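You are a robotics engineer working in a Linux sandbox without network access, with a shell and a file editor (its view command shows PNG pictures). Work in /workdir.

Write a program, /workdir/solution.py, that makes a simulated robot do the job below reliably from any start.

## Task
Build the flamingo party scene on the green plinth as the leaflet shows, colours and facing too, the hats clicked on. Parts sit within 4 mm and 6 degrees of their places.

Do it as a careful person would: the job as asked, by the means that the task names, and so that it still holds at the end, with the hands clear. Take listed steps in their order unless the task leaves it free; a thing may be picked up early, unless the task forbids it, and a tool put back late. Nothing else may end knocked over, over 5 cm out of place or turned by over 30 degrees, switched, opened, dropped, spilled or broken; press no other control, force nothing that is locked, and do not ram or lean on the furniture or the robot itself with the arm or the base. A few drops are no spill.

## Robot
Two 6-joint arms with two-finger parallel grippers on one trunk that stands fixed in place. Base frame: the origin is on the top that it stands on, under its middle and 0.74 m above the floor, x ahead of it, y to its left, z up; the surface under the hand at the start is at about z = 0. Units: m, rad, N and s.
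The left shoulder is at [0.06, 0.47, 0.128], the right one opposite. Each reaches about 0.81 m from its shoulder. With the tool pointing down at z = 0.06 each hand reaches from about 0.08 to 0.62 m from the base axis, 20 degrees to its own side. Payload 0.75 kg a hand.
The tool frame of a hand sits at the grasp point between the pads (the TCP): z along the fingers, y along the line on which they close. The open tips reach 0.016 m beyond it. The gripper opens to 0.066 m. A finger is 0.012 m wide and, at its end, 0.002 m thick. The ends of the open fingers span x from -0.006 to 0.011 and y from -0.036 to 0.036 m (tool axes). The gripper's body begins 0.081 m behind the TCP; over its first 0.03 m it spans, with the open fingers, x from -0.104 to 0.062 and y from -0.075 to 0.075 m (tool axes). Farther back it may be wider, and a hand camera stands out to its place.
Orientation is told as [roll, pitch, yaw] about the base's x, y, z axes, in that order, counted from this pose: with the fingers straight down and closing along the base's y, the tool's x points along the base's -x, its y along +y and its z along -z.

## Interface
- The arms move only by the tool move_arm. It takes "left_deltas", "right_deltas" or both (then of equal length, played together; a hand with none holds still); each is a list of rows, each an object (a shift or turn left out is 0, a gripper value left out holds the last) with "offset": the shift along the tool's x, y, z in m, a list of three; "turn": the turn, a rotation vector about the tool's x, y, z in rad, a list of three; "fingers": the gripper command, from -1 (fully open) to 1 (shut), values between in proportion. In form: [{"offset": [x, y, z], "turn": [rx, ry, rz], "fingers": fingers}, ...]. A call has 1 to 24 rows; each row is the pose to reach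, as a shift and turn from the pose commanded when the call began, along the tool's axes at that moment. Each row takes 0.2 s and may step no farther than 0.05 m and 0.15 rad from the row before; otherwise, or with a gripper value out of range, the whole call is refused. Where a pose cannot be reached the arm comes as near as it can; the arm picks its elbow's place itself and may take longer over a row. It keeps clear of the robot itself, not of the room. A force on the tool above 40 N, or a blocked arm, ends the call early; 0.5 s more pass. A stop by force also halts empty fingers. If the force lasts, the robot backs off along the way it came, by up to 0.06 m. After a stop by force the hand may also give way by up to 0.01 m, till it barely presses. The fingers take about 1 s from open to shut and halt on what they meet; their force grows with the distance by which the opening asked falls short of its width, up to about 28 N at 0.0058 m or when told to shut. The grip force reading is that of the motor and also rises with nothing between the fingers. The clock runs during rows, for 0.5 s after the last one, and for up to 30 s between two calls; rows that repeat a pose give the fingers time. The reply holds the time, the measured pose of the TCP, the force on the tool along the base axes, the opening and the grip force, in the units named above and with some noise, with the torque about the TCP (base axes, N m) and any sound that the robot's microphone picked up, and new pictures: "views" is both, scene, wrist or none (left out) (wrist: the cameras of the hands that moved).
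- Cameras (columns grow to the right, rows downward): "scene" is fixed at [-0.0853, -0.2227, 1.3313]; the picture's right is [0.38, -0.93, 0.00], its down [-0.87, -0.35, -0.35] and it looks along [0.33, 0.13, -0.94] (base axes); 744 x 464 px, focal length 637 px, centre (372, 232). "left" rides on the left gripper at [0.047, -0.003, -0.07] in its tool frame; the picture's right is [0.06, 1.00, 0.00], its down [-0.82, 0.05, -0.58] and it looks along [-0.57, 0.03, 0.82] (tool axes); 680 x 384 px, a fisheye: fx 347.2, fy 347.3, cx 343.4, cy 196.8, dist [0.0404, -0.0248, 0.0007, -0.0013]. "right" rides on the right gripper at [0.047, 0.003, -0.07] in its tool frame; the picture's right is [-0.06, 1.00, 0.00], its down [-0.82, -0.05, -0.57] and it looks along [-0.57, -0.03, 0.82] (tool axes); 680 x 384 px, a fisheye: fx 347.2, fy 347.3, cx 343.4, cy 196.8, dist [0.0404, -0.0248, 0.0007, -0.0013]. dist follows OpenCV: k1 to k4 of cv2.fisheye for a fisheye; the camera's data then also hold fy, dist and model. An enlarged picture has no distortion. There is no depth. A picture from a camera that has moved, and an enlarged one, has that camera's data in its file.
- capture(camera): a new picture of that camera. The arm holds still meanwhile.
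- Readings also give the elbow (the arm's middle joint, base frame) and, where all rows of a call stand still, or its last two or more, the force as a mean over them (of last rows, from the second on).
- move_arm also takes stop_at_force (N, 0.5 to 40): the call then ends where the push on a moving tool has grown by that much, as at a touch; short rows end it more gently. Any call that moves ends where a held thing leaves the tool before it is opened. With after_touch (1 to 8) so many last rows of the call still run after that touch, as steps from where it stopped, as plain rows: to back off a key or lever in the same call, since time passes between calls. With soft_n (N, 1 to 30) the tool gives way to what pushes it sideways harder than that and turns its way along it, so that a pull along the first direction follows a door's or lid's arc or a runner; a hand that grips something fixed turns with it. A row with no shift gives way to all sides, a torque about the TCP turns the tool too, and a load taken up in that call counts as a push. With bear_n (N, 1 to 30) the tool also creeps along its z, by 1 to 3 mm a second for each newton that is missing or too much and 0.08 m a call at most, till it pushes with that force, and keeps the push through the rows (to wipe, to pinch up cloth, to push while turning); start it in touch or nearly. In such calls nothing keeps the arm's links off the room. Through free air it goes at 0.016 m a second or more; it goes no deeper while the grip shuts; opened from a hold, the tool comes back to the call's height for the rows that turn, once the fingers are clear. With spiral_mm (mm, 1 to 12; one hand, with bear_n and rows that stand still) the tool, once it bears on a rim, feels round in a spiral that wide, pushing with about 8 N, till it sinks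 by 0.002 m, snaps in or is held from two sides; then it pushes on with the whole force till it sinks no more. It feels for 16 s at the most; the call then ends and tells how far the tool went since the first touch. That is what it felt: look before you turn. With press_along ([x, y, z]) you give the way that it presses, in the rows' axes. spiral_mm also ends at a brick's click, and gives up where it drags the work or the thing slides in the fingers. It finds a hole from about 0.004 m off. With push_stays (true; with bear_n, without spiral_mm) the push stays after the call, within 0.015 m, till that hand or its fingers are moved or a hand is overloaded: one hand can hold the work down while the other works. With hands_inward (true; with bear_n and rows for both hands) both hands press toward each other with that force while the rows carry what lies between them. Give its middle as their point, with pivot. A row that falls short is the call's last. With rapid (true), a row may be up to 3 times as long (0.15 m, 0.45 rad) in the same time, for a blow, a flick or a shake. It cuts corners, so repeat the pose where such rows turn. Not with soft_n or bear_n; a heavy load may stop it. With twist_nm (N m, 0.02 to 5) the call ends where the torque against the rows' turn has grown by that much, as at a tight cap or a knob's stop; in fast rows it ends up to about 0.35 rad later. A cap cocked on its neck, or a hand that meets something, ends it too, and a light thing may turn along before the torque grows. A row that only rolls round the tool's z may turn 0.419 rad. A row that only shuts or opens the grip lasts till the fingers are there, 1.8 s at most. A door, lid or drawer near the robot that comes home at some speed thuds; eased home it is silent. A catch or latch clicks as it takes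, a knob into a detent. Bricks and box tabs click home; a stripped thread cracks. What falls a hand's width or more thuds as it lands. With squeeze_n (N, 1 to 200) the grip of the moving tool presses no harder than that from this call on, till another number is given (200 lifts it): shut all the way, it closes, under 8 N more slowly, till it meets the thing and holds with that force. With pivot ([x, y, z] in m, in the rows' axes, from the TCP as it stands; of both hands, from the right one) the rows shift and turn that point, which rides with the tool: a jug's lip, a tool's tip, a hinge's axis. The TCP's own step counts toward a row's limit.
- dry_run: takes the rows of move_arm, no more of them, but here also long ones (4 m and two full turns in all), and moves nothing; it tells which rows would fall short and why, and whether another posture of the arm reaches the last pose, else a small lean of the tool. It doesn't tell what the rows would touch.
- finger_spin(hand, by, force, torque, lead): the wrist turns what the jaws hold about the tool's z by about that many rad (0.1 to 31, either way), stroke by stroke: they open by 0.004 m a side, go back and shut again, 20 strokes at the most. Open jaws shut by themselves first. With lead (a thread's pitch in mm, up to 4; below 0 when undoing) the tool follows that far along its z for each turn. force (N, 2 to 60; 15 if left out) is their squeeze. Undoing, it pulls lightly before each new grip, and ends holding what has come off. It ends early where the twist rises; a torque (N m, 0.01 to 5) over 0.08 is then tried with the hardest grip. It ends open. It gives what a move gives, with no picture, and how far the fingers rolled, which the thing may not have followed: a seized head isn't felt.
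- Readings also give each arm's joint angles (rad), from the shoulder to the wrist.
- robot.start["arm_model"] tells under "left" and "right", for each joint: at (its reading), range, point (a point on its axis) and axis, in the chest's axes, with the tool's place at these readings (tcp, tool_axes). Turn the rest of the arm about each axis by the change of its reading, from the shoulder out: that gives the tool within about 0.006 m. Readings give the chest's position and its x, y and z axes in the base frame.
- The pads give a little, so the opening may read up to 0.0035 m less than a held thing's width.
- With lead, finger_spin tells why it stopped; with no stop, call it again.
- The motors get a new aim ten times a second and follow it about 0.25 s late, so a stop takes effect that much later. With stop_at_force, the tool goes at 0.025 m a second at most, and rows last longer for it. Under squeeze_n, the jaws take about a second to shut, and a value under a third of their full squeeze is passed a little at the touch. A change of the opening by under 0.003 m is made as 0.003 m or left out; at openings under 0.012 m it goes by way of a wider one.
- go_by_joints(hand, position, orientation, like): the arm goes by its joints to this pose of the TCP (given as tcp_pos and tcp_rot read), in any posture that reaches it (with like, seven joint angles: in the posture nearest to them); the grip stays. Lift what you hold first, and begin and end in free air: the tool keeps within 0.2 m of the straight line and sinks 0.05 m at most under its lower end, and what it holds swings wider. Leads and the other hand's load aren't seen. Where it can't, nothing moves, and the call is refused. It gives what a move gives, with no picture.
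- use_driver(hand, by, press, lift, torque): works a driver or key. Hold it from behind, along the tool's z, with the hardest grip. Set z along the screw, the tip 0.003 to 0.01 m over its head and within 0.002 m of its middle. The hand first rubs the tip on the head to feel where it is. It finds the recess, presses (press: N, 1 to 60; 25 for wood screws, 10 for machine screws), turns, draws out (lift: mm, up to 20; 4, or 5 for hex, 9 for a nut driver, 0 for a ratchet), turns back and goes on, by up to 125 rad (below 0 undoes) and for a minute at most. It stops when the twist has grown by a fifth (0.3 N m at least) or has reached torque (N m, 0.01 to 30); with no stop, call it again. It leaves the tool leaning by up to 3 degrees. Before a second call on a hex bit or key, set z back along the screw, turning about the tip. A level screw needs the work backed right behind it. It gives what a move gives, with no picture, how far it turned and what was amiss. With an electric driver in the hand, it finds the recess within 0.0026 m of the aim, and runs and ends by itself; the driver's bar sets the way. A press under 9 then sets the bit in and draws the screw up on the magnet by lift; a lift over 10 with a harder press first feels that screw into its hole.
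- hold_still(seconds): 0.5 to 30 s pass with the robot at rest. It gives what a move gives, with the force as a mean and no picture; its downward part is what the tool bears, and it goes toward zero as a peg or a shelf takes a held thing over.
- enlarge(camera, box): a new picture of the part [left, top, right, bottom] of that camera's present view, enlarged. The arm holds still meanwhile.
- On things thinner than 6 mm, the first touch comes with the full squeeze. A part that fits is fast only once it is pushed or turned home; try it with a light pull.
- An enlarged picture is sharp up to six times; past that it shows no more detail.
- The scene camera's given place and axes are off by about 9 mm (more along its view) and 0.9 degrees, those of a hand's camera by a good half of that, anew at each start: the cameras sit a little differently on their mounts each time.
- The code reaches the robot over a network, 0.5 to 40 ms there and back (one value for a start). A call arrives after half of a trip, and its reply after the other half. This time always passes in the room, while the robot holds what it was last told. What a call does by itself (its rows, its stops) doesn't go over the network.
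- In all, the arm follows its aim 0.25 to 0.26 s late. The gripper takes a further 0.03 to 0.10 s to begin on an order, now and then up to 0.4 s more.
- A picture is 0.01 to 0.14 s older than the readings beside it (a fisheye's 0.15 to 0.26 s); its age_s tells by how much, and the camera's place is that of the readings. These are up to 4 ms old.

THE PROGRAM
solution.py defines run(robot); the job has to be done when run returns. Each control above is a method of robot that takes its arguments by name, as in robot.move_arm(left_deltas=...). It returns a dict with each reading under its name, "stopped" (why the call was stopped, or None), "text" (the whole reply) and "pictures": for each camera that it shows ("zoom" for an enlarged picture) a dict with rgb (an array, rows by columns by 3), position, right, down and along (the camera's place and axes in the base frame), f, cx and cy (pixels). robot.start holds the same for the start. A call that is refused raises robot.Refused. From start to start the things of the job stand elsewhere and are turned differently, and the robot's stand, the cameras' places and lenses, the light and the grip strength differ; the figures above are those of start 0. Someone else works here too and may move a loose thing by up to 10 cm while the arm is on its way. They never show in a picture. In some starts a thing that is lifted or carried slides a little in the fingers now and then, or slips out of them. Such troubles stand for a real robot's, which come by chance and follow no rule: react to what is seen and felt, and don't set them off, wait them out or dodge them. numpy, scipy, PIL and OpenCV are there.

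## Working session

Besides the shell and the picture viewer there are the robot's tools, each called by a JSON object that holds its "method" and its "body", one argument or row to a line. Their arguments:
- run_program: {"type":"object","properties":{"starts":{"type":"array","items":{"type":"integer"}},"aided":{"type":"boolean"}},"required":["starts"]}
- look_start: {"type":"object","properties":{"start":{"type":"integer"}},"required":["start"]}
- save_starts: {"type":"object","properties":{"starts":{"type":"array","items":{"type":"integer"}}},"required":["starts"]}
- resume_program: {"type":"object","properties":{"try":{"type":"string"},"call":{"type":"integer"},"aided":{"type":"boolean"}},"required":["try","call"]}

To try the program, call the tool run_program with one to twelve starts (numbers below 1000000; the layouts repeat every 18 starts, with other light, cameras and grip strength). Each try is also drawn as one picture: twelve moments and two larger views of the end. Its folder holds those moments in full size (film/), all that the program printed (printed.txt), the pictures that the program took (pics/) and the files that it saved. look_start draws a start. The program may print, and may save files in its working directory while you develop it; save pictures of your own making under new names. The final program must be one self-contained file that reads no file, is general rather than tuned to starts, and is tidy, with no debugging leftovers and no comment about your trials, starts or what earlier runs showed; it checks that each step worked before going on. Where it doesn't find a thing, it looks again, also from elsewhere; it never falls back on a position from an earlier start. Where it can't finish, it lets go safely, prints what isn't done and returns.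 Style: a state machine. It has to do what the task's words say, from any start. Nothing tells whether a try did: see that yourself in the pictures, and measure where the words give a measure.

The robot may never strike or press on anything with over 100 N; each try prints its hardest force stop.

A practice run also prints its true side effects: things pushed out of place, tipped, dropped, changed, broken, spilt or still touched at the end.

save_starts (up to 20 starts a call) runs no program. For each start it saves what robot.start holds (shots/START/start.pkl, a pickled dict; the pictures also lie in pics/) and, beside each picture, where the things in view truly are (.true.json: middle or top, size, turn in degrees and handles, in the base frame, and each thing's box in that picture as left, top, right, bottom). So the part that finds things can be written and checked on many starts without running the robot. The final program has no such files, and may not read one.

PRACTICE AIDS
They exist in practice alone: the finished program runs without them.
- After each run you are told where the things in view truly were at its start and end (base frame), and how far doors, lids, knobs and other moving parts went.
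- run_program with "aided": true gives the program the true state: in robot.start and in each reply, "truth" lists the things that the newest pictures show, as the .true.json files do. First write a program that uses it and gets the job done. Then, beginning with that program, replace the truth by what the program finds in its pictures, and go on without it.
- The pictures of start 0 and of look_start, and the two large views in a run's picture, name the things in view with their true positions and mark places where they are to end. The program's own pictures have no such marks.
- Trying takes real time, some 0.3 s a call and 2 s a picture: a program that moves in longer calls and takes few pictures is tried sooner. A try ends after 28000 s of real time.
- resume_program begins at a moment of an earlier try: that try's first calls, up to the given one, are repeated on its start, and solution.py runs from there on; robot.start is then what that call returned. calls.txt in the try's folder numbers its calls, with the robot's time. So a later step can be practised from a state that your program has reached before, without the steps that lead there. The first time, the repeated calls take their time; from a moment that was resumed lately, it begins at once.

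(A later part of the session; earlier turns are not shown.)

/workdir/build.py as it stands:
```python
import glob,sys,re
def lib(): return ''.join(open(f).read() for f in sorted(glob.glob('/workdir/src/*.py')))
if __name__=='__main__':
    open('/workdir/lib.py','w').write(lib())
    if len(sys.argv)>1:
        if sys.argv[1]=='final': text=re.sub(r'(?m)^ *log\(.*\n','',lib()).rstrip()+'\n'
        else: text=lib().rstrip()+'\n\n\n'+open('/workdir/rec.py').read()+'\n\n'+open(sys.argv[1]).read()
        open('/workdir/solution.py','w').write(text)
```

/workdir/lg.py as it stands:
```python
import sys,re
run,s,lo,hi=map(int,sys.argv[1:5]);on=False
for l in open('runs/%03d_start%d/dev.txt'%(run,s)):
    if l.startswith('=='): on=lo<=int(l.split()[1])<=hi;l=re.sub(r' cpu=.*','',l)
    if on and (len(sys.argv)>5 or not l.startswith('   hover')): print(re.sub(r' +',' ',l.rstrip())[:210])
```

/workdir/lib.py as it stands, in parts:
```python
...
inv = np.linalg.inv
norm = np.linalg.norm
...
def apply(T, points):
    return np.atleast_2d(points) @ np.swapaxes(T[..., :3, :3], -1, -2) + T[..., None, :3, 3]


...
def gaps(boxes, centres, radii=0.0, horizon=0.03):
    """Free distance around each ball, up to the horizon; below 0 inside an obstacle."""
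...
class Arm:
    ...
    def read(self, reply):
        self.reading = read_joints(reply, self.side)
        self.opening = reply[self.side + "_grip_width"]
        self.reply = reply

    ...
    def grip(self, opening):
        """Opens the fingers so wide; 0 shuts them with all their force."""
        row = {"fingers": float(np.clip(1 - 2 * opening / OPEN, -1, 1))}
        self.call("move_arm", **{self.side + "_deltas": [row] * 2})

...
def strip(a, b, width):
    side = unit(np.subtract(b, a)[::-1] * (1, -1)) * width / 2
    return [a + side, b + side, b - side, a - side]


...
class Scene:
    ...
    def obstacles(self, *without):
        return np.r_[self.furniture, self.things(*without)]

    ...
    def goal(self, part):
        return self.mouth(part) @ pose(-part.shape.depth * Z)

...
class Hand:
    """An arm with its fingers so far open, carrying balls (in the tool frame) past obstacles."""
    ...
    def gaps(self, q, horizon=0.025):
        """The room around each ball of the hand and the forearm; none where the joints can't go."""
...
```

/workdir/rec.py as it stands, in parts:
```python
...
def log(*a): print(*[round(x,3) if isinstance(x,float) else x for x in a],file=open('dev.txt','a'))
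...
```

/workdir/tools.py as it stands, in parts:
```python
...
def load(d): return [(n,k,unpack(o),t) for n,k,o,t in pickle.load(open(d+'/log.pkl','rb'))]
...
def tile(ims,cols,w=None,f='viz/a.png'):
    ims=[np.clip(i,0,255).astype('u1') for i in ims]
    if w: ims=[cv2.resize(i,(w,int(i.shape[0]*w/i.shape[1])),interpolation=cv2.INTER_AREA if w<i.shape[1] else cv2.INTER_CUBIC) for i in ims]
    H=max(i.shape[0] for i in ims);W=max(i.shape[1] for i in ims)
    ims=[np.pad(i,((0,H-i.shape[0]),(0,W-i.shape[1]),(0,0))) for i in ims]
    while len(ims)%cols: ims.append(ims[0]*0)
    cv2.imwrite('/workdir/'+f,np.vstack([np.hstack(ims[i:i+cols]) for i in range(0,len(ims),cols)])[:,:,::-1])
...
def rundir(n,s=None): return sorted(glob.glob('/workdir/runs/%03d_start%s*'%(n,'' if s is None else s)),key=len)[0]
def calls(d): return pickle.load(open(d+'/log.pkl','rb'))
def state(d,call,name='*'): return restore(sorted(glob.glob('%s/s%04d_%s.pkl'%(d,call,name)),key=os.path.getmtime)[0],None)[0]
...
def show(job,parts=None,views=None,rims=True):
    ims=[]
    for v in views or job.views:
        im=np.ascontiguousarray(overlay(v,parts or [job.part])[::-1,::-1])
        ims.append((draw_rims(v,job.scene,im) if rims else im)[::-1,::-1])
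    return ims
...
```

```bash
cd /workdir && export OMP_NUM_THREADS=1 OPENBLAS_NUM_THREADS=1 && cat > t.py <<'E'
import re,glob,numpy as np
from scipy.spatial.transform import Rotation as R
np.set_printoptions(precision=1,suppress=True,linewidth=200)
out={}
for f in sorted(glob.glob('runs/026_*/dev.txt')):
    for l in open(f):
        m=re.match(r'inspect (.*) ([\d.]+) \[(.*)\]',l)
        if not m: continue
        v=np.array(m[3].split(),float);z=R.from_rotvec(v[3:]/1000).as_matrix()[:,2]
        kind=m[1].split(' ',1)[1];h={'tall balloon':56.5,'short balloon':37,'backdrop':83,'flamingo':57,'hat':15,'bunch':22,'present':14}[kind]
        mid=v[:3]+h*z-[0,0,h]
        out.setdefault(kind,[]).append((np.hypot(*mid[:2]),np.degrees(np.arccos(z[2])),float(m[2]),mid[2],np.degrees(np.arctan2(mid[1],mid[0]))))
for k,v in out.items():
    v=np.array(v);v=v[v[:,0].argsort()];print(k,len(v));print('  mid',v[:,0]);print('  deg',v[:,1]);print('  min score',v[:,2].min(),'z',v[:,3].min(),v[:,3].max())
    if k=='tall balloon': print(v[:,4].round())
E
python3 t.py; ls runs/026_start19 | grep -v pkl; ls runs/026_start19/film
```

```text
present 20
  mid [0.2 0.2 0.2 0.3 0.3 0.3 0.3 0.4 0.5 0.5 0.6 0.6 0.7 0.7 0.7 0.7 0.8 0.9 0.9 1. ]
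  deg [1.2 0.7 0.4 1.1 0.6 0.5 1.5 2.9 0.5 0.2 3.  1.2 0.7 2.4 0.3 0.4 0.3 0.7 1.8 1.8]
  min score 0.471 z 0.5451049764086804 1.1297987644090774
bunch 30
  mid [0.1 0.3 0.3 0.3 0.3 0.3 0.4 0.4 0.4 0.4 0.4 0.5 0.5 0.5 0.5 0.5 0.5 0.5 0.5 0.5 0.6 0.6 0.6 0.6 0.6 0.6 0.6 0.7 0.7 0.9]
  deg [0.7 0.4 0.4 0.5 0.5 0.7 0.5 0.2 0.4 0.6 1.4 0.5 0.7 0.4 0.7 0.4 0.8 0.5 0.3 0.6 0.8 0.5 0.4 0.6 1.3 0.7 0.3 1.7 0.7 1.7]
  min score 0.653 z 0.5097109209099315 1.1791981468378374
short balloon 37
  mid [0.  0.  0.1 0.1 0.1 0.2 0.2 0.2 0.3 0.3 0.3 0.3 0.4 0.4 0.6 1.2 1.4 1.4 1.5 1.5 1.5 1.5 1.6 1.7 1.7 1.8 1.8 1.8 1.8 1.9 1.9 2.  2.  2.  2.1 2.3 2.4]
  deg [0.4 0.3 0.4 0.  0.5 0.5 0.6 0.  0.4 0.2 0.2 0.4 0.3 0.6 1.1 2.  2.5 2.8 3.  2.6 3.2 3.  3.2 2.3 3.4 3.8 2.8 2.2 3.4 3.4 4.  3.4 4.  3.8 3.9 4.  4.1]
  min score 0.712 z 0.013466783832015494 1.4561447223238488
flamingo 19
  mid [0.2 0.2 0.2 0.3 0.3 0.4 0.4 0.5 0.5 0.6 0.6 0.7 2.  2.2 2.2 2.4 2.4 2.6 2.8]
  deg [0.1 0.2 0.1 0.  0.2 0.1 0.1 0.1 0.1 0.  0.1 0.2 2.3 2.7 2.7 2.6 2.8 2.8 2.8]
  min score 0.786 z 0.03359794283255724 0.8295712323711868
hat 19
  mid [0.2 0.3 0.5 0.8 0.8 0.9 1.1 1.1 1.1 1.1 1.1 1.2 1.3 1.3 1.3 1.6 1.9 2.6 5.5]
  deg [0.6 0.7 0.7 0.4 0.4 0.3 0.6 0.2 0.7 0.5 0.4 0.3 0.7 0.1 0.4 1.  0.7 1.  1.9]
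  min score 0.736 z -0.9623768904472634 0.3590392678575327
tall balloon 40
  mid [0.4 1.3 2.1 2.2 2.3 2.5 2.5 2.6 2.6 2.7 2.7 2.7 2.8 2.8 2.9 2.9 3.  3.1 3.1 3.1 3.2 3.2 3.2 3.3 3.4 3.4 3.5 3.5 3.7 3.8 3.8 3.8 3.9 4.1 4.2 4.3 4.3 4.3 4.3 4.4]
  deg [0.2 1.1 2.6 2.8 2.6 2.9 3.  3.3 2.8 2.9 3.  3.4 2.6 3.5 3.2 3.4 3.6 3.4 3.7 3.8 3.9 3.9 3.9 3.7 3.9 3.9 4.  3.9 3.6 4.3 4.4 4.2 4.4 5.1 4.9 4.9 5.  5.  4.9 5. ]
  min score 0.735 z 0.36410436663596357 1.2773777849126944
[ -75. -127.  -16.   68.  -97.  -66. -145. -119.   23.   63.  105.  168.  -22.   20. -120.  -95.   21.  -13.   70. -156. -113. -130.  135.   28.  -49.   65. -134. -138. -137. -136. -138. -128. -127.
   49. -130. -132. -135. -132.   43. -133.]
backdrop 10
  mid [0.2 0.4 0.4 1.1 1.4 1.6 1.8 1.9 2.1 2.7]
  deg [0.2 0.1 0.1 1.1 1.2 0.9 1.  1.5 1.5 1.8]
  min score 0.754 z 0.10994971861072145 0.49001404955127725
calls.txt
dev.txt
film
film.png
pics
printed.txt
solution.py
00_0s.png
01_36s.png
02_73s.png
03_149s.png
04_213s.png
05_306s.png
06_433s.png
07_599s.png
08_828s.png
09_975s.png
10_1142s.png
11_1304s.png
```

View /workdir/runs/026_start19/film.png

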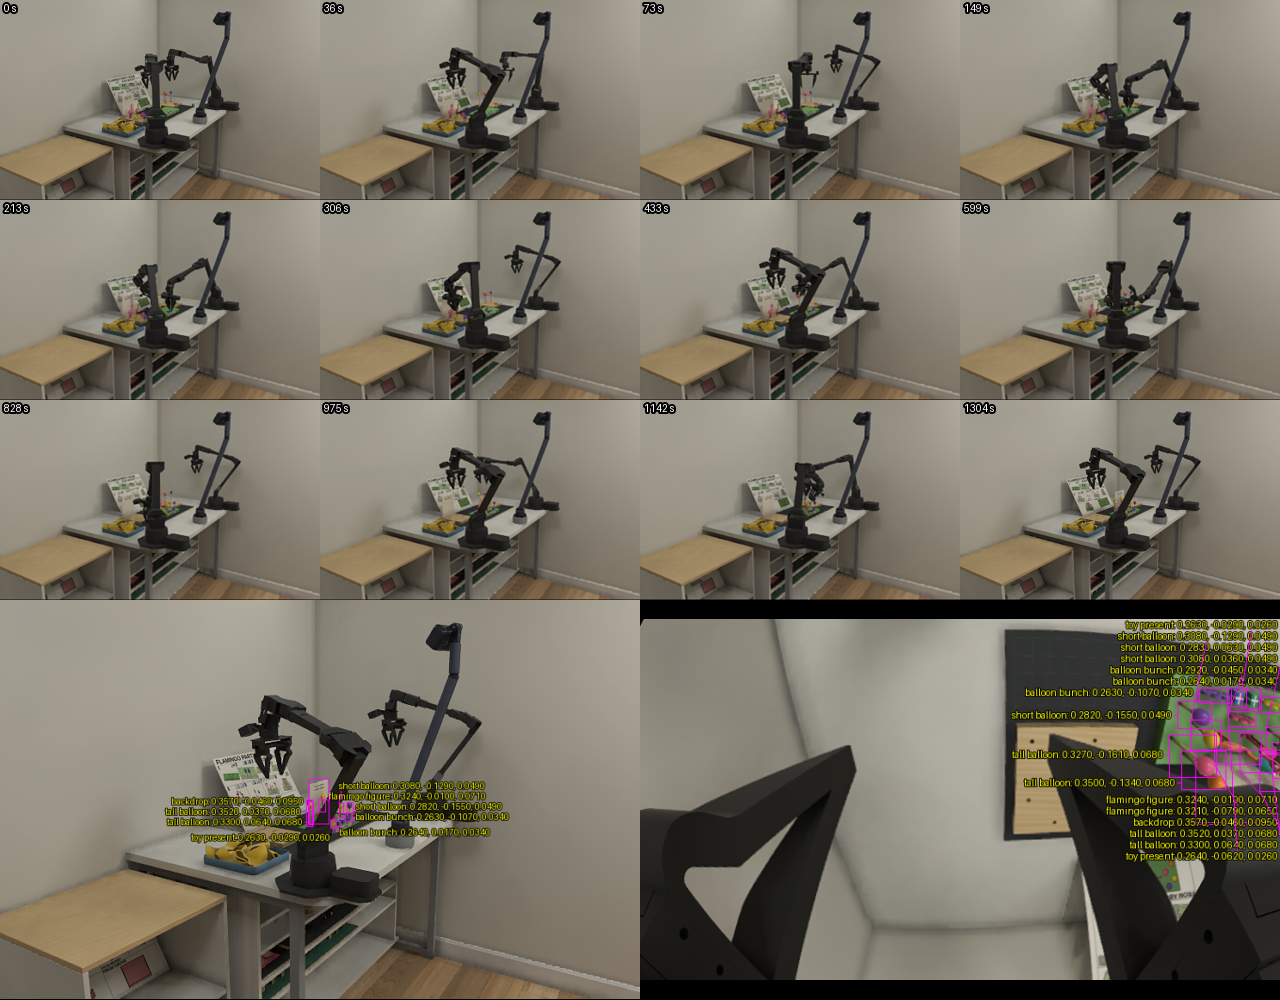

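```bash
cd /workdir && ls start0/pics; python3 -c "
import json
d=json.load(open('start0/pics/000_scene.json'));print(list(d.keys()))
import glob
for f in glob.glob('shots/0/pics/*true.json')[:1]:
    t=json.load(open(f));print(type(t));
    for x in (t if isinstance(t,list) else t.get('things',t)): print(str(x)[:200])
"
```

```text
000_left.json
000_left.png
000_right.json
000_right.png
000_scene.json
000_scene.png
['position', 'right', 'down', 'along', 'f', 'cx', 'cy', 'age_s']
<class 'dict'>
{'name': 'flamingo figure', 'centre': [0.427, 0.23, 0.067], 'size': [0.058, 0.004, 0.118], 'yaw': -90.0, 'tilt': 0, 'foot_top_z': [0.008, 0.126]}
{'name': 'flamingo figure', 'centre': [0.427, 0.15, 0.061], 'size': [0.051, 0.004, 0.106], 'yaw': -90.0, 'tilt': 0, 'foot_top_z': [0.008, 0.114], 'box': [307, 169, 317, 186]}
{'name': 'balloon bunch', 'centre': [0.377, 0.23, 0.03], 'size': [0.048, 0.004, 0.044], 'yaw': -90.0, 'tilt': 0, 'foot_top_z': [0.008, 0.052], 'box': [264, 184, 277, 193]}
{'name': 'balloon bunch', 'centre': [0.377, 0.15, 0.03], 'size': [0.048, 0.004, 0.044], 'yaw': -90.0, 'tilt': 0, 'foot_top_z': [0.008, 0.052], 'box': [289, 194, 310, 205]}
{'name': 'balloon bunch', 'centre': [0.327, 0.19, 0.03], 'size': [0.048, 0.004, 0.044], 'yaw': -90.0, 'tilt': 0, 'foot_top_z': [0.008, 0.052], 'box': [263, 207, 284, 218]}
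{'name': 'backdrop', 'centre': [0.477, 0.19, 0.091], 'size': [0.13, 0.004, 0.166], 'yaw': -90.0, 'tilt': 0, 'foot_top_z': [0.008, 0.174], 'box': [269, 115, 328, 168]}
{'name': 'tall balloon', 'centre': [0.427, -0.346, 0.065], 'size': [0.021, 0.02, 0.113], 'yaw': -90.0, 'tilt': 1, 'foot_top_z': [0.008, 0.121], 'box': [519, 241, 535, 260]}
{'name': 'tall balloon', 'centre': [0.467, -0.224, 0.065], 'size': [0.021, 0.02, 0.113], 'yaw': -90.0, 'tilt': 1, 'foot_top_z': [0.008, 0.121], 'box': [474, 202, 483, 212]}
{'name': 'short balloon', 'centre': [0.394, -0.36, 0.026], 'size': [0.021, 0.02, 0.074], 'yaw': -59.0, 'tilt': 74, 'foot_top_z': [0.002, 0.05], 'box': [511, 259, 532, 291]}
{'name': 'short balloon', 'centre': [0.484, -0.373, 0.011], 'size': [0.021, 0.02, 0.074], 'yaw': 122.0, 'tilt': 76, 'foot_top_z': [-0.008, 0.029], 'box': [532, 225, 543, 259]}
{'name': 'tall balloon', 'centre': [0.466, -0.304, 0.065], 'size': [0.021, 0.02, 0.113], 'yaw': -90.0, 'tilt': 1, 'foot_top_z': [0.008, 0.121], 'box': [506, 217, 520, 237]}
{'name': 'tall balloon', 'centre': [0.428, -0.264, 0.065], 'size': [0.021, 0.02, 0.113], 'yaw': -90.0, 'tilt': 1, 'foot_top_z': [0.008, 0.121], 'box': [485, 225, 495, 240]}
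{'name': 'short balloon', 'centre': [0.315, -0.21, 0.013], 'size': [0.021, 0.02, 0.074], 'yaw': 158.0, 'tilt': 82, 'foot_top_z': [-0.002, 0.028], 'box': [429, 271, 456, 297]}
{'name': 'short balloon', 'centre': [0.433, -0.148, 0.013], 'size': [0.021, 0.02, 0.074], 'yaw': -61.0, 'tilt': 82, 'foot_top_z': [-0.002, 0.028]}
{'name': 'toy present', 'centre': [0.239, -0.387, 0.014], 'size': [0.016, 0.016, 0.028], 'yaw': 92.0, 'tilt': 0, 'foot_top_z': [0.0, 0.028]}
{'name': 'toy present', 'centre': [0.234, -0.215, 0.02], 'size': [0.016, 0.016, 0.028], 'yaw': 71.0, 'tilt': 0, 'foot_top_z': [0.006, 0.034], 'box': [427, 313, 438, 326]}
```

```bash
cd /workdir && export OMP_NUM_THREADS=1 OPENBLAS_NUM_THREADS=1 && cat > lean2.py <<'E'
from tools import *
run=int(sys.argv[1])
for d in sorted(glob.glob('runs/%03d_start*'%run)):
    fin={}
    for l in open(d+'/dev.txt'):
        m=re.match(r'inspect (.* tall balloon) ([\d.]+) \[(.*)\]',l)
        if m:
            v=np.array(m[3].split(),float);z=Rotation.from_rotvec(v[3:]/1000).as_matrix()[:,2];fin[m[1]]=(v[:3]+56.5*z)[:2]
    L=calls(d)
    for l in open(d+'/dev.txt'):
        w=l.split()
        if l.startswith('==') and w[2]=='release' and 'tall' in l:
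            j=state(d,int(w[1]),'release');p=j.part;g=inv(j.scene.goal(p));T=g@j.grip.arm.tool;P=T@inv(j.grip.G)
            head=1000*apply(P,p.shape.heart)[0,:2]
            a=j.grip.arm;a.read(L[int(w[1])+1][2]);T2=g@a.tool
            f=fin.get(str(p),np.zeros(2))
            print(d[-7:],str(p)[:6],a.side[0],'z',T[:3,2].round(1),'y',T[:3,1].round(1),'head',head.round(1),'foot',(1000*P[:3,3]).round(1),'spring',(1000*(T2-T)[:3,3]).round(1),'final',f.round(1),round(float(norm(f)),1))
E
python3 lean2.py 26
```

```text
start18 purple r z [ 0.4  0.3 -0.9] y [-0.5  0.9 -0. ] head [ 0.1 -0.2] foot [ 0.4 -0.   0.9] spring [ 0.  -0.7  0.2] final [-0.2 -2.9] 2.9
start18 yellow r z [-0.2  0.4 -0.9] y [-0.9 -0.5 -0. ] head [-0.1 -1.3] foot [-0.1 -0.9  0.6] spring [ 0.4 -0.2 -0.8] final [-2.3  2.3] 3.2
start18 orange r z [ 0.1  0.1 -1. ] y [-0.7  0.7 -0. ] head [-0.8 -0.7] foot [-0.8 -0.7  1.1] spring [0.1 0.3 0.2] final [-3.  -3.2] 4.4
start18 pink t r z [ 0.2  0.3 -0.9] y [-0.9  0.5 -0. ] head [ 0.1 -0.6] foot [ 0.4 -0.5  0.9] spring [ 0.7 -0.4  0. ] final [0.8 2.1] 2.2
start19 purple r z [ 0.2  0.3 -0.9] y [-0.7  0.7  0. ] head [-1.2 -0.4] foot [-0.7  0.1  0.8] spring [-0.   0.1  0. ] final [-2.1 -2.5] 3.2
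start19 yellow r z [ 0.8 -0.  -0.7] y [-0. -1.  0.] head [-2.6 -1.3] foot [-2.5 -0.6  0.8] spring [-0.4  0.4 -0.3] final [-2.7 -2.5] 3.7
start19 orange r z [ 0.1  0.1 -1. ] y [-0.7  0.7  0. ] head [-0.7 -1.1] foot [-0.3 -0.4  0.4] spring [-0.1  0.1  0. ] final [-2.4 -3. ] 3.8
start19 pink t r z [ 0.2  0.1 -1. ] y [-0.7  0.7 -0. ] head [-2.6 -1.5] foot [-2.1 -1.1  1.1] spring [-0.1  0.2 -0.2] final [-2.8 -3.2] 4.3
start20 purple r z [ 0.4  0.3 -0.9] y [-0.5  0.9  0. ] head [-1.8 -2. ] foot [-1.3 -1.6  0.5] spring [-0.1 -0.3 -0.1] final [-2.7 -2.6] 3.8
start20 yellow r z [-0.1  0.5 -0.9] y [-1.  -0.3 -0. ] head [-0.2 -0.7] foot [-0.  -0.   1.3] spring [ 0.3 -0.2 -0.1] final [-1.3 -3. ] 3.2
start20 orange r z [ 0.1  0.1 -1. ] y [-0.7  0.7 -0. ] head [-0.2 -1.1] foot [-0.  -0.7  1.6] spring [-0.  -0.8  0.2] final [-2.9 -1.3] 3.1
start20 pink t r z [ 0.1  0.1 -1. ] y [-0.9  0.5 -0. ] head [-0.2 -0.3] foot [-0.   0.1  1.6] spring [ 0.5 -0.3 -0. ] final [ 1.  -2.3] 2.5
start21 purple r z [ 0.4  0.3 -0.9] y [-0.5  0.9  0. ] head [-2.1 -1.8] foot [-1.3 -1.3  0.6] spring [-0.5  0.9 -0.5] final [-2.7  0.6] 2.7
start21 yellow r z [-0.3  0.5 -0.8] y [-0.9 -0.5  0. ] head [-1.8 -3.2] foot [-1.7 -2.4  0.7] spring [-0.4  0.2 -0.2] final [-1.3 -2.2] 2.6
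start21 orange r z [ 0.1  0.1 -1. ] y [-0.7  0.7 -0. ] head [-0.1 -0.9] foot [ 0.5 -0.3  0.5] spring [0.  0.  0.2] final [-0.8 -1. ] 1.3
start21 pink t r z [ 0.1  0.1 -1. ] y [-0.7  0.7 -0. ] head [-0.3 -1. ] foot [ 0.4 -0.5  0.8] spring [-0.1  0.3  0.2] final [2.8 1.1] 3.0
start22 purple r z [ 0.2  0.3 -0.9] y [-0.7  0.7  0. ] head [-2.  -3.5] foot [-2.  -3.4  0.9] spring [0.2 0.4 0.1] final [-2.4 -2.5] 3.5
start22 yellow r z [-0.2  0.4 -0.9] y [-0.9 -0.5  0. ] head [ 1.4 -2.8] foot [ 1.7 -1.9  0.3] spring [-0.  -0.2 -1.8] final [ 2.2 -2.5] 3.4
start22 orange r z [ 0.1  0.1 -1. ] y [-0.7  0.7 -0. ] head [-1.5 -1.2] foot [-1.1 -1.1  1.5] spring [0.1 0.1 0.2] final [-3.  -3.1] 4.3
start22 pink t r z [ 0.1  0.1 -1. ] y [-0.7  0.7 -0. ] head [-1.5 -1.5] foot [-1.  -1.4  0.9] spring [0.1 0.1 0.1] final [-2.9 -3.2] 4.3
start23 purple r z [ 0.4  0.3 -0.9] y [-0.5  0.9  0. ] head [0.7 0.1] foot [1.5 0.7 0.6] spring [-0.5 -0.1  0.2] final [3.1 2.9] 4.3
start23 yellow r z [ 0.4  0.2 -0.9] y [-0.5  0.9 -0. ] head [-0.9 -1.2] foot [ 0.1 -0.7  1. ] spring [-0.2 -0.2  0.3] final [-1.5 -2.5] 2.9
start23 orange r z [ 0.1  0.1 -1. ] y [-0.7  0.7 -0. ] head [-0.2 -0.2] foot [0.3 0.4 1.1] spring [0.1 0.  0.2] final [2.7 3.1] 4.1
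start23 pink t r z [ 0.1  0.1 -1. ] y [-0.7  0.7  0. ] head [-0.6 -0.6] foot [-0.1 -0.2  1.2] spring [0.  0.  0.1] final [-2.8 -2.6] 3.8
start24 purple r z [ 0.2  0.3 -0.9] y [-0.7  0.7  0. ] head [-0.5 -0.3] foot [-0.2  0.   0.8] spring [0.3 0.7 0.2] final [-2.6 -2.4] 3.5
start24 yellow r z [-0.2  0.4 -0.9] y [-0.9 -0.5 -0. ] head [-0.4 -0.3] foot [-0.2 -0.2  0.5] spring [ 0.5 -0.4 -0.3] final [ 2.  -0.6] 2.1
start24 orange r z [ 0.1  0.1 -1. ] y [-0.7  0.7 -0. ] head [ 0.2 -0.2] foot [0.3 0.1 0.9] spring [0.  0.3 0.3] final [2.7 0.9] 2.8
start24 pink t r z [ 0.1  0.1 -1. ] y [-0.7  0.7  0. ] head [1.8 2.4] foot [2.  2.8 1. ] spring [-0.1  0.5  0.1] final [3.  1.6] 3.3
start25 purple r z [ 0.2  0.2 -0.9] y [-0.7  0.7 -0. ] head [-0.9 -1.3] foot [-1.1 -1.4  0.7] spring [-0.2  0.8  1.5] final [-0.7  2.6] 2.7
start25 yellow r z [-0.2  0.4 -0.9] y [-0.9 -0.5 -0. ] head [-1.3 -6.6] foot [-1.  -6.5  0.6] spring [ 0.  -0.1 -0.2] final [-0.3 -2.3] 2.3
start25 orange r z [ 0.1  0.1 -1. ] y [-0.7  0.7 -0. ] head [-1.1 -0.7] foot [-1.  -0.6  1. ] spring [-0.4  0.4 -0.2] final [-2.1 -1.4] 2.5
start25 pink t r z [ 0.1  0.1 -1. ] y [-0.7  0.7 -0. ] head [-0.4 -1.1] foot [-0.5 -1.3  0.7] spring [ 0.5 -0.6  0.5] final [-2.7 -3.2] 4.2
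start32 purple r z [ 0.2  0.3 -0.9] y [-0.7  0.7  0. ] head [0.6 0.1] foot [1.2 0.6 0.6] spring [-0.2  0.1  0.8] final [2.4 1. ] 2.6
start32 yellow r z [ 0.6  0.2 -0.8] y [-0.3  1.  -0. ] head [0.1 1.5] foot [-0.1  1.5  0.7] spring [-0.4 -0.1  0.3] final [ 3.  -0.7] 3.1
start32 orange r z [ 0.1  0.1 -1. ] y [-0.7  0.7 -0. ] head [0.1 1. ] foot [0.1 1.1 1.1] spring [-0.1 -0.1  0. ] final [1.4 3.1] 3.4
start32 pink t r z [ 0.1  0.1 -1. ] y [-0.7  0.7 -0. ] head [0.4 0.5] foot [0.6 0.6 0.6] spring [0.5 0.2 0.2] final [1.1 2.9] 3.1
start35 purple r z [ 0.2  0.2 -0.9] y [-0.7  0.7  0. ] head [0.1 0.2] foot [0.3 0.4 0.6] spring [-0.2  0.1 -1.5] final [1.2 2.4] 2.7
start35 yellow r z [-0.3  0.6 -0.8] y [-0.9 -0.5 -0. ] head [ 1.2 -1.2] foot [ 1.5 -1.1  0.9] spring [-0.  -0.3 -0. ] final [ 2.6 -1. ] 2.8
start35 orange r z [ 0.1  0.1 -1. ] y [-0.7  0.7 -0. ] head [0.8 0.6] foot [1.3 1.2 1. ] spring [ 0.1 -0.2  0.3] final [-2.3 -3.1] 3.9
start35 pink t r z [ 0.2  0.3 -0.9] y [-0.9  0.5 -0. ] head [1.  0.3] foot [1.1 0.9 1.4] spring [-0.1  0.7  0.3] final [ 0.1 -0.4] 0.4
```

```bash
cd /workdir && export OMP_NUM_THREADS=1 OPENBLAS_NUM_THREADS=1 && cat > stops.py <<'E'
import sys,pickle,glob,numpy as np
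for d in sorted(glob.glob('runs/%03d_start*'%int(sys.argv[1]))):
    L=pickle.load(open(d+'/log.pkl','rb'));top=[]
    for i,(n,k,o,t) in enumerate(L,1):
        if o.get('stopped') or 'heard' in o.get('text','') and 'snap' not in o['text']: print(d,i,n,t,o.get('stopped'),[l for l in o['text'].split('\n') if 'heard' in l])
        if 'left_ft_force' in o: top.append((round(max(np.linalg.norm(o[s+'_ft_force']) for s in('left','right'))),i,t))
    print(d[-7:],sorted(top)[::-1][:4])
E
python3 stops.py 26; cat runs/026_start21/printed.txt | tail -3; grep -n -i "stop" runs/026_start21/calls.txt | head -5 | cut -c1-200; cat plan_test.py
```

```text
runs/026_start18 708 move_arm carry stopped in row 17 (left hand): the held thing left the tool; the commanded pose is now the measured one ['heard: thud, thud']
start18 [(26, 558, 'carry'), (26, 557, 'carry'), (24, 626, 'measure'), (23, 446, 'insert')]
start19 [(24, 396, 'carry'), (23, 551, 'insert'), (22, 567, 'locate'), (22, 407, 'insert')]
start20 [(24, 398, 'grasp'), (24, 330, 'locate'), (23, 489, 'carry'), (23, 400, 'grasp')]
runs/026_start21 458 move_arm grasp stopped in row 1 (left hand): the force on the tool passed its limit at 53 N (the readings are from after the stop); the commanded pose is now the measured one []
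start21 [(24, 762, 'measure'), (24, 440, 'insert'), (23, 418, 'grasp'), (23, 416, 'approach')]
start22 [(28, 535, 'carry'), (27, 547, 'insert'), (27, 536, 'carry'), (25, 482, 'measure')]
start23 [(24, 326, 'locate'), (24, 251, 'locate'), (23, 448, 'insert'), (23, 435, 'carry')]
start24 [(27, 570, 'carry'), (26, 581, 'insert'), (26, 571, 'carry'), (25, 585, 'release')]
start25 [(25, 595, 'insert'), (25, 594, 'insert'), (25, 444, 'carry'), (24, 647, 'measure')]
start32 [(24, 481, 'measure'), (24, 323, 'locate'), (23, 403, 'carry'), (23, 108, 'locate')]
start35 [(23, 606, 'measure'), (23, 400, 'approach'), (21, 547, 'insert'), (21, 535, 'carry')]
The scene is built.
from tools import *
def desc(g,T):
    z=g.G[:3,2];return '%s w%.0f at%s a%.0f c%.1f'%(g.arm.side[0],g.width*1000,np.round(apply(g.G,[.0025,0,.016])[0,1:]*1000),np.degrees(np.arccos(-z[2])),g.cost)
for i in map(int,sys.argv[1:]):
    A,V,S,tr=scene_of(i);arms=list(A.values())
    for a in arms: a.reading=rest_joints(a)-a.offsets
    out=[];t0=time.time()
    for p in S.parts:
        if p.T is None: out.append('%s MISSING'%p)
        else:
            ob=S.obstacles(p);g=direct_grip(S,p,arms,ob)
            if g is None:
                t=time.time();r=next(((g,pl) for g in any_grips(S,p,arms,ob) for pl in [better_place(S,p,g,arms)] if pl is not None),None);t=time.time()-t
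                if r is None: out.append('%s NO GRIP at %s'%(p,p.heart))
                else:
                    p.T=r[1];g=direct_grip(S,p,arms,ob);out.append('%s VIA %s (%.0fs) %s then %s'%(p,desc(r[0],0),t,r[1][:2,3],g and desc(g,0)))
            elif g.cost>8 or os.environ.get('ALL'): out.append('%s %s'%(p,desc(g,0)))
        p.T=S.goal(p);p.seated=True
    print(i,'%.0fs'%(time.time()-t0),' | '.join(out),flush=True)
```

```bash
cd /workdir && python3 lg.py 26 21 452 476 | cut -c1-150 | head -30;  python3 lg.py 26 21 690 780 | cut -c1-150 | grep -v "^== .* \(recover\|carry\)" | head -50; python3 lg.py 26 24 236 275 | cut -c1-150 | head -30
```

```text
== 452 plan yellow hat t=856
grip left [ 4.08 -1.09 6.54] [ 0.91 -0.24 0.34] 23.0 4.931 True
== 452 approach yellow hat t=856
approach 0.705 0.776 [-0.51 -0.54 0.4 ]
== 456 grasp yellow hat t=867
grasp error [ 0.05 0.81 -0.34 -2.23 -1.04 -2.44]
width 0.018 0.1
== 459 put_down yellow hat t=872
== 465 choose yellow hat t=885
== 465 locate yellow hat t=885
!! SETBACK the yellow hat is not where it was
== 472 recover yellow hat t=900
== 472 choose yellow hat t=900
== 472 search yellow hat t=900
found yellow hat 0.737 [214.07 295.75 7.1 ] [ 0.77 0.6 -0.21]
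== 476 choose yellow hat t=906
== 476 locate yellow hat t=906
found yellow hat 0.654 [213.09 296.08 7.71] [ 0.79 0.58 -0.23]
== 690 grasp pale backdrop t=1308
grasp error [-1.53 -2. -1.59 0.1 0.84 4.74]
width 0.003 31.4
== 694 measure pale backdrop t=1319
in hand [ -0.15 0.13 0.96 -6.28 -10.74 7.2 ] 0.883 0 plinth [318.39 -43.11] -3.502
== 698 insert pale backdrop t=1328
 touch [-0.06 0.3 0.26] [-1.06 -0.4 0.31] [-4.8, 3.7, 0.9]
!! SETBACK the pale backdrop did not find its way in
== 707 measure pale backdrop t=1342
in hand [-1.01 -0.83 0.15 -4.95 0.46 -6.25] 0.867 0 plinth [317.35 -44.33] -4.36
== 711 insert pale backdrop t=1346
 touch [0.02 0.01 1.81] [0.2 0.43 0.78] [-3.6, 2.6, 1.8]
!! SETBACK the pale backdrop did not find its way in
== 719 measure pale backdrop t=1358
in hand [ 0.52 -0.82 0.26 3.69 0.4 4.44] 0.93 0 plinth [317.86 -44.96] -0.045
== 723 insert pale backdrop t=1363
 touch [ 0.29 -0.52 0.3 ] [-0.35 -1.39 0.39] [0.7, -1.0, 3.3]
!! SETBACK the pale backdrop did not find its way in
== 735 measure pale backdrop t=1382
in hand [-0.01 1.58 -0.41 0.14 -0.23 -0.21] 0.876 0 plinth [317.99 -43.66] -2.628
== 739 insert pale backdrop t=1390
 touch [ 0.13 0.25 -3.41] [ 0.55 0.8 -0.5 ] [-2.7, 2.6, 0.4]
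!! SETBACK the pale backdrop did not find its way in
== 759 measure pale backdrop t=1424
in hand [-0.1 -0.88 0.4 -4.15 1.76 -2.07] 0.912 0 plinth [317.63 -44.31] -3.225
== 763 insert pale backdrop t=1429
 touch [-0.4 0.23 -0.76] [-0.87 0.35 1.12] [-7.1, 8.6, 0.4]
!! SETBACK the pale backdrop did not find its way in
== 773 measure pale backdrop t=1445
in hand [-0.14 -0.48 -0.26 4.8 0.42 2.95] 0.942 0 plinth [317.97 -44.92] -0.107
== 777 insert pale backdrop t=1450
 touch [ 0.16 0.21 -1.51] [ 0.41 0.71 -0.75] [-5.4, 4.8, 0.9]
!! SETBACK the pale backdrop did not find its way in
== 246 release purple bunch t=449
sits purple bunch 0.806 [ -0.81 0.84 0.41 -0.77 23.43 -17.83]
== 250 choose purple bunch t=454
== 250 locate pink short balloon t=454
!! SETBACK the pink short balloon is not where it was
== 260 recover pink short balloon t=481
== 260 choose pink short balloon t=481
== 260 search pink short balloon t=481
found pink short balloon 0.598 [ 357.52 -284.17 32.59] [0.24 0.97 0. ]
== 264 choose pink short balloon t=488
== 264 locate pink short balloon t=488
found pink short balloon 0.738 [ 357.15 -283.75 33.53] [0.21 0.97 0.1 ]
== 270 plan pink short balloon t=499
grip right [ 2.51 -0.67 61. ] [ 0.84 -0.22 -0.5 ] 27.5 4.94 False
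== 270 approach pink short balloon t=499
approach 0.749 0.792 [-0.05 0.01 0.45]
== 274 grasp pink short balloon t=507
grasp error [-1.46 -0.44 0.33 2. -6.54 0.65]
width 0.019 33.0
```

```bash
cd /workdir && export OMP_NUM_THREADS=1 OPENBLAS_NUM_THREADS=1 && cat > t.py <<'E'
from tools import *
d=rundir(26,21);j=state(d,456,'grasp');p=j.part;g=j.grip;L=calls(d)
print(1000*p.T[:3,3],p.T[:3,2]);T=p.T@g.G;print(1000*T[:3,3]);print(T[:3,:3])
for op in (g.opening,g.width,0.013):
    h=Hand(g.arm,j.scene.obstacles(p),op);r=h.gaps(j.way[-1]);print(op,1000*r[0,:12])
for i in (456,457,458): print(L[i][0],[l for l in L[i][2]['text'].split('\n') if l.startswith('left') and ('force' in l or 'pos' in l or 'width' in l)])
print(1000*j.scene.racks[:,[0,1,12,13]],1000*j.scene.mat[:,[0,1,12,13]])
tile(show(j,rims=False),3,420)
E
python3 t.py
```

```text
[209.95 292.69   9.82] [ 0.75  0.62 -0.23]
[209.04 295.29  19.47]
[[ 0.71  0.66  0.25]
 [ 0.7  -0.71 -0.11]
 [ 0.11  0.25 -0.96]]
0.023 [0.58 0.97 1.08 1.47 1.58 2.1  2.53 3.42 3.11 3.82 3.68 4.45]
0.016 [1.46 1.59 1.96 0.59 2.46 2.86 3.41 3.73 3.99 2.94 4.56 4.44]
0.013 [1.83 2.39 2.34 0.58 2.84 3.6  3.79 4.19 4.36 2.68 4.94 4.76]
move_arm ['left_tcp_pos: [0.2069, 0.3035, 0.0179]', 'left_ft_force: [-4.9, 0.6, 15.9]', 'left_mean force: [-2.6, -0.53, 12.15]', 'left_grip_width: 0.0233', 'left_grasp_force: 0.7']
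move_arm ['left_tcp_pos: [0.2048, 0.3027, 0.0171]', 'left_ft_force: [-2.1, -1.5, -0.5]', 'left_mean force: [-7.16, 3.24, 20.46]', 'left_grip_width: 0.018', 'left_grasp_force: 0.1']
move_arm ['left_tcp_pos: [0.2026, 0.3012, 0.0594]', 'left_ft_force: [0.0, -0.7, -8.4]', 'left_grip_width: 0.0185', 'left_grasp_force: 0.0']
[[ 409.15 -285.     78.75   82.1 ]
 [ 400.    191.25   75.     83.75]] [[368.12 -43.22 331.37 150.29]]
```

View /workdir/viz/a.png

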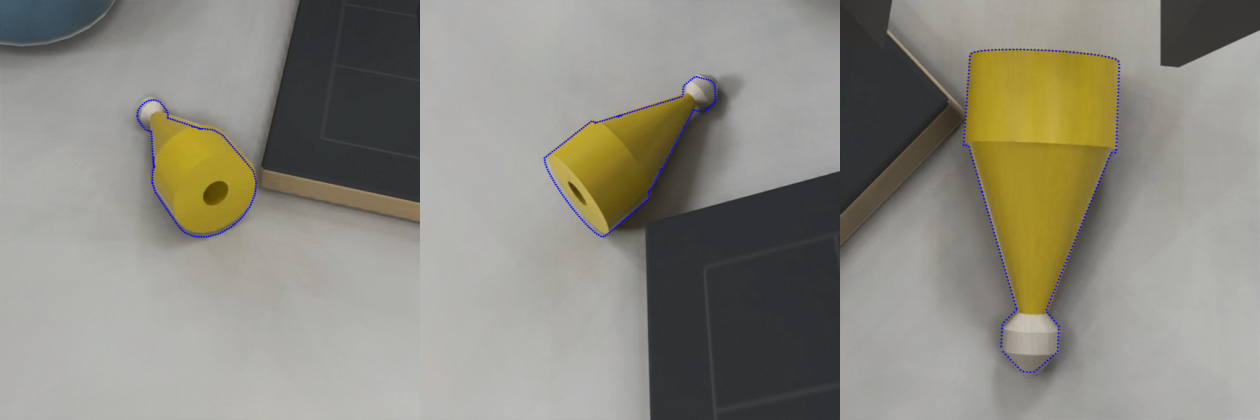

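```bash
cd /workdir && export OMP_NUM_THREADS=1 OPENBLAS_NUM_THREADS=1 && cat > slides.py <<'E'
import re,glob,sys,numpy as np
np.set_printoptions(precision=0,suppress=True)
n=0
for run in sys.argv[1:]:
  for f in sorted(glob.glob('runs/%03d_*/dev.txt'%int(run))):
    for l in open(f):
        if l.startswith('=='): w=l.split()
        if l.startswith('grip'): g=re.sub(' +',' ',l.strip())[5:60]
        m=re.match(r'in hand \[(.*?)\] ([\d.]+)',l)
        if m:
            n+=1;v=np.array(m[1].split(),float)
            if (np.linalg.norm(v[:3])>4.2 or np.linalg.norm(v[3:5])>55) and float(m[2])>.35: print(f[5:17],w[1],*w[3:-2],v,m[2],g)
print(n)
E
python3 slides.py 25 26 | cut -c1-150
```

```text
025_start10/ 177 yellow bunch [  0.  -3.  -6. -33.  -8.  -0.] 0.898 left [-0. -4.45 18.78] [-0. -0.34 -0.94] 11.0 1.942 Fal
025_start10/ 524 teal hat [  2.  -3.   2. -15.  80.  86.] 0.787 left [2.85 0.76 4.48] [ 0.95 0.25 -0.17] 23.0 6.527 Fal
025_start11/ 394 purple short balloon [  6.   1.   1.   5. -13. -56.] 0.676 right [ 2.17 0. 22.25] [ 0.87 0. -0.5 ] 12.0 8.295 Fals
025_start11/ 538 teal hat [  2.   0.   4.  12. -29.  19.] 0.848 right [ 4.23 -0. 3.46] [ 0.94 -0. -0.34] 23.0 4.466 Fal
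025_start13/ 131 blue present [  1.   1.   1.  57. -25.  12.] 0.644 right [ 0. 0. 17.5] [ 0. 0. -1.] 23.0 3.67 False
025_start13/ 255 purple bunch [ -1.  -2.  -6. -32.  14.  10.] 0.81 left [-0. -4.45 18.78] [-0. -0.34 -0.94] 11.0 1.881 Fal
025_start14/ 790 pink tall balloon [  5.  -3.  -1. -44. -22. -22.] 0.672 right [ 1.95 1.13 88.7 ] [ 0.15 0.09 -0.98] 27.5 1.113 
025_start14/ 799 pink tall balloon [-2.  4.  1. 41. 20. 76.] 0.759 right [ 1.95 1.13 88.7 ] [ 0.15 0.09 -0.98] 27.5 1.113 
025_start15/ 702 pale backdrop [  0.  -9.  -5. -59.   3.   7.] 0.78 left [ -0. -8.36 130.04] [-0. -0.64 -0.77] 11.0 1.791 F
025_start17/ 556 purple tall balloon [ -3.  -3. -10.  -3.  25. -58.] 0.838 right [ 4.29 1.15 89.28] [ 0.33 0.09 -0.94] 27.5 1.541 
025_start8/d 710 pale backdrop [  1.  -3.  -5. -21.   8.  17.] 0.671 left [ -0. -6.5 128.74] [-0. -0.5 -0.87] 11.0 1.717 Fal
025_start9/d 630 teal hat [ -0.   0.   1.  -4. -56. -34.] 0.762 left [4.43 0. 4.22] [ 0.98 0. -0.17] 23.0 5.418 False
026_start18/ 149 pink bunch [-0.  0. -7.  7.  1. 12.] 0.884 left [-0. -2.26 18.2 ] [-0. -0.17 -0.98] 11.0 2.319 Fal
026_start19/ 230 pink short balloon [  4.   1.  -0.  15. -13.   0.] 0.885 right [ 4.08 1.09 60.96] [ 0.91 0.24 -0.34] 27.5 4.973 
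026_start19/ 539 yellow tall balloon [  4.  -0.  -1.   6. -24.   0.] 0.924 right [ 8.62 -4.98 93.14] [ 0.66 -0.38 -0.64] 27.5 2.99
026_start20/ 402 orange flamingo [ -1.  -6.   0. -70.  17. -12.] 0.883 left [-0. 4.94 78.42] [-0. -0.5 -0.87] 11.0 6.416 False
026_start22/ 239 pink short balloon [ 4.  1.  2.  1.  8. -0.] 0.878 right [ 6.43 -0. 54.84] [ 0.64 -0. -0.77] 27.5 3.455 Fa
026_start22/ 536 yellow tall balloon [  4.   2.  -1.   7. -27.  -0.] 0.952 right [ 5.63 3.25 90.24] [ 0.43 0.25 -0.87] 27.5 2.178 
026_start23/ 498 teal hat [ -2.  -2.   2. -26.  53.   0.] 0.721 left [2.85 0.76 4.48] [ 0.95 0.25 -0.17] 23.0 7.001 Fal
026_start25/ 307 pink short balloon [ 2.  4.  1. 14.  5. -0.] 0.838 right [ 6.43 -0. 54.84] [ 0.64 -0. -0.77] 27.5 3.396 Fa
026_start25/ 538 purple tall balloon [ 2.  1. -4.  9. -5.  0.] 0.929 right [ 4.29 1.15 89.28] [ 0.33 0.09 -0.94] 27.5 1.481 
026_start25/ 574 yellow tall balloon [  4.   1.  -1.  13. -19.   0.] 0.951 right [ 5.63 3.25 90.24] [ 0.43 0.25 -0.87] 27.5 2.165 
415
```

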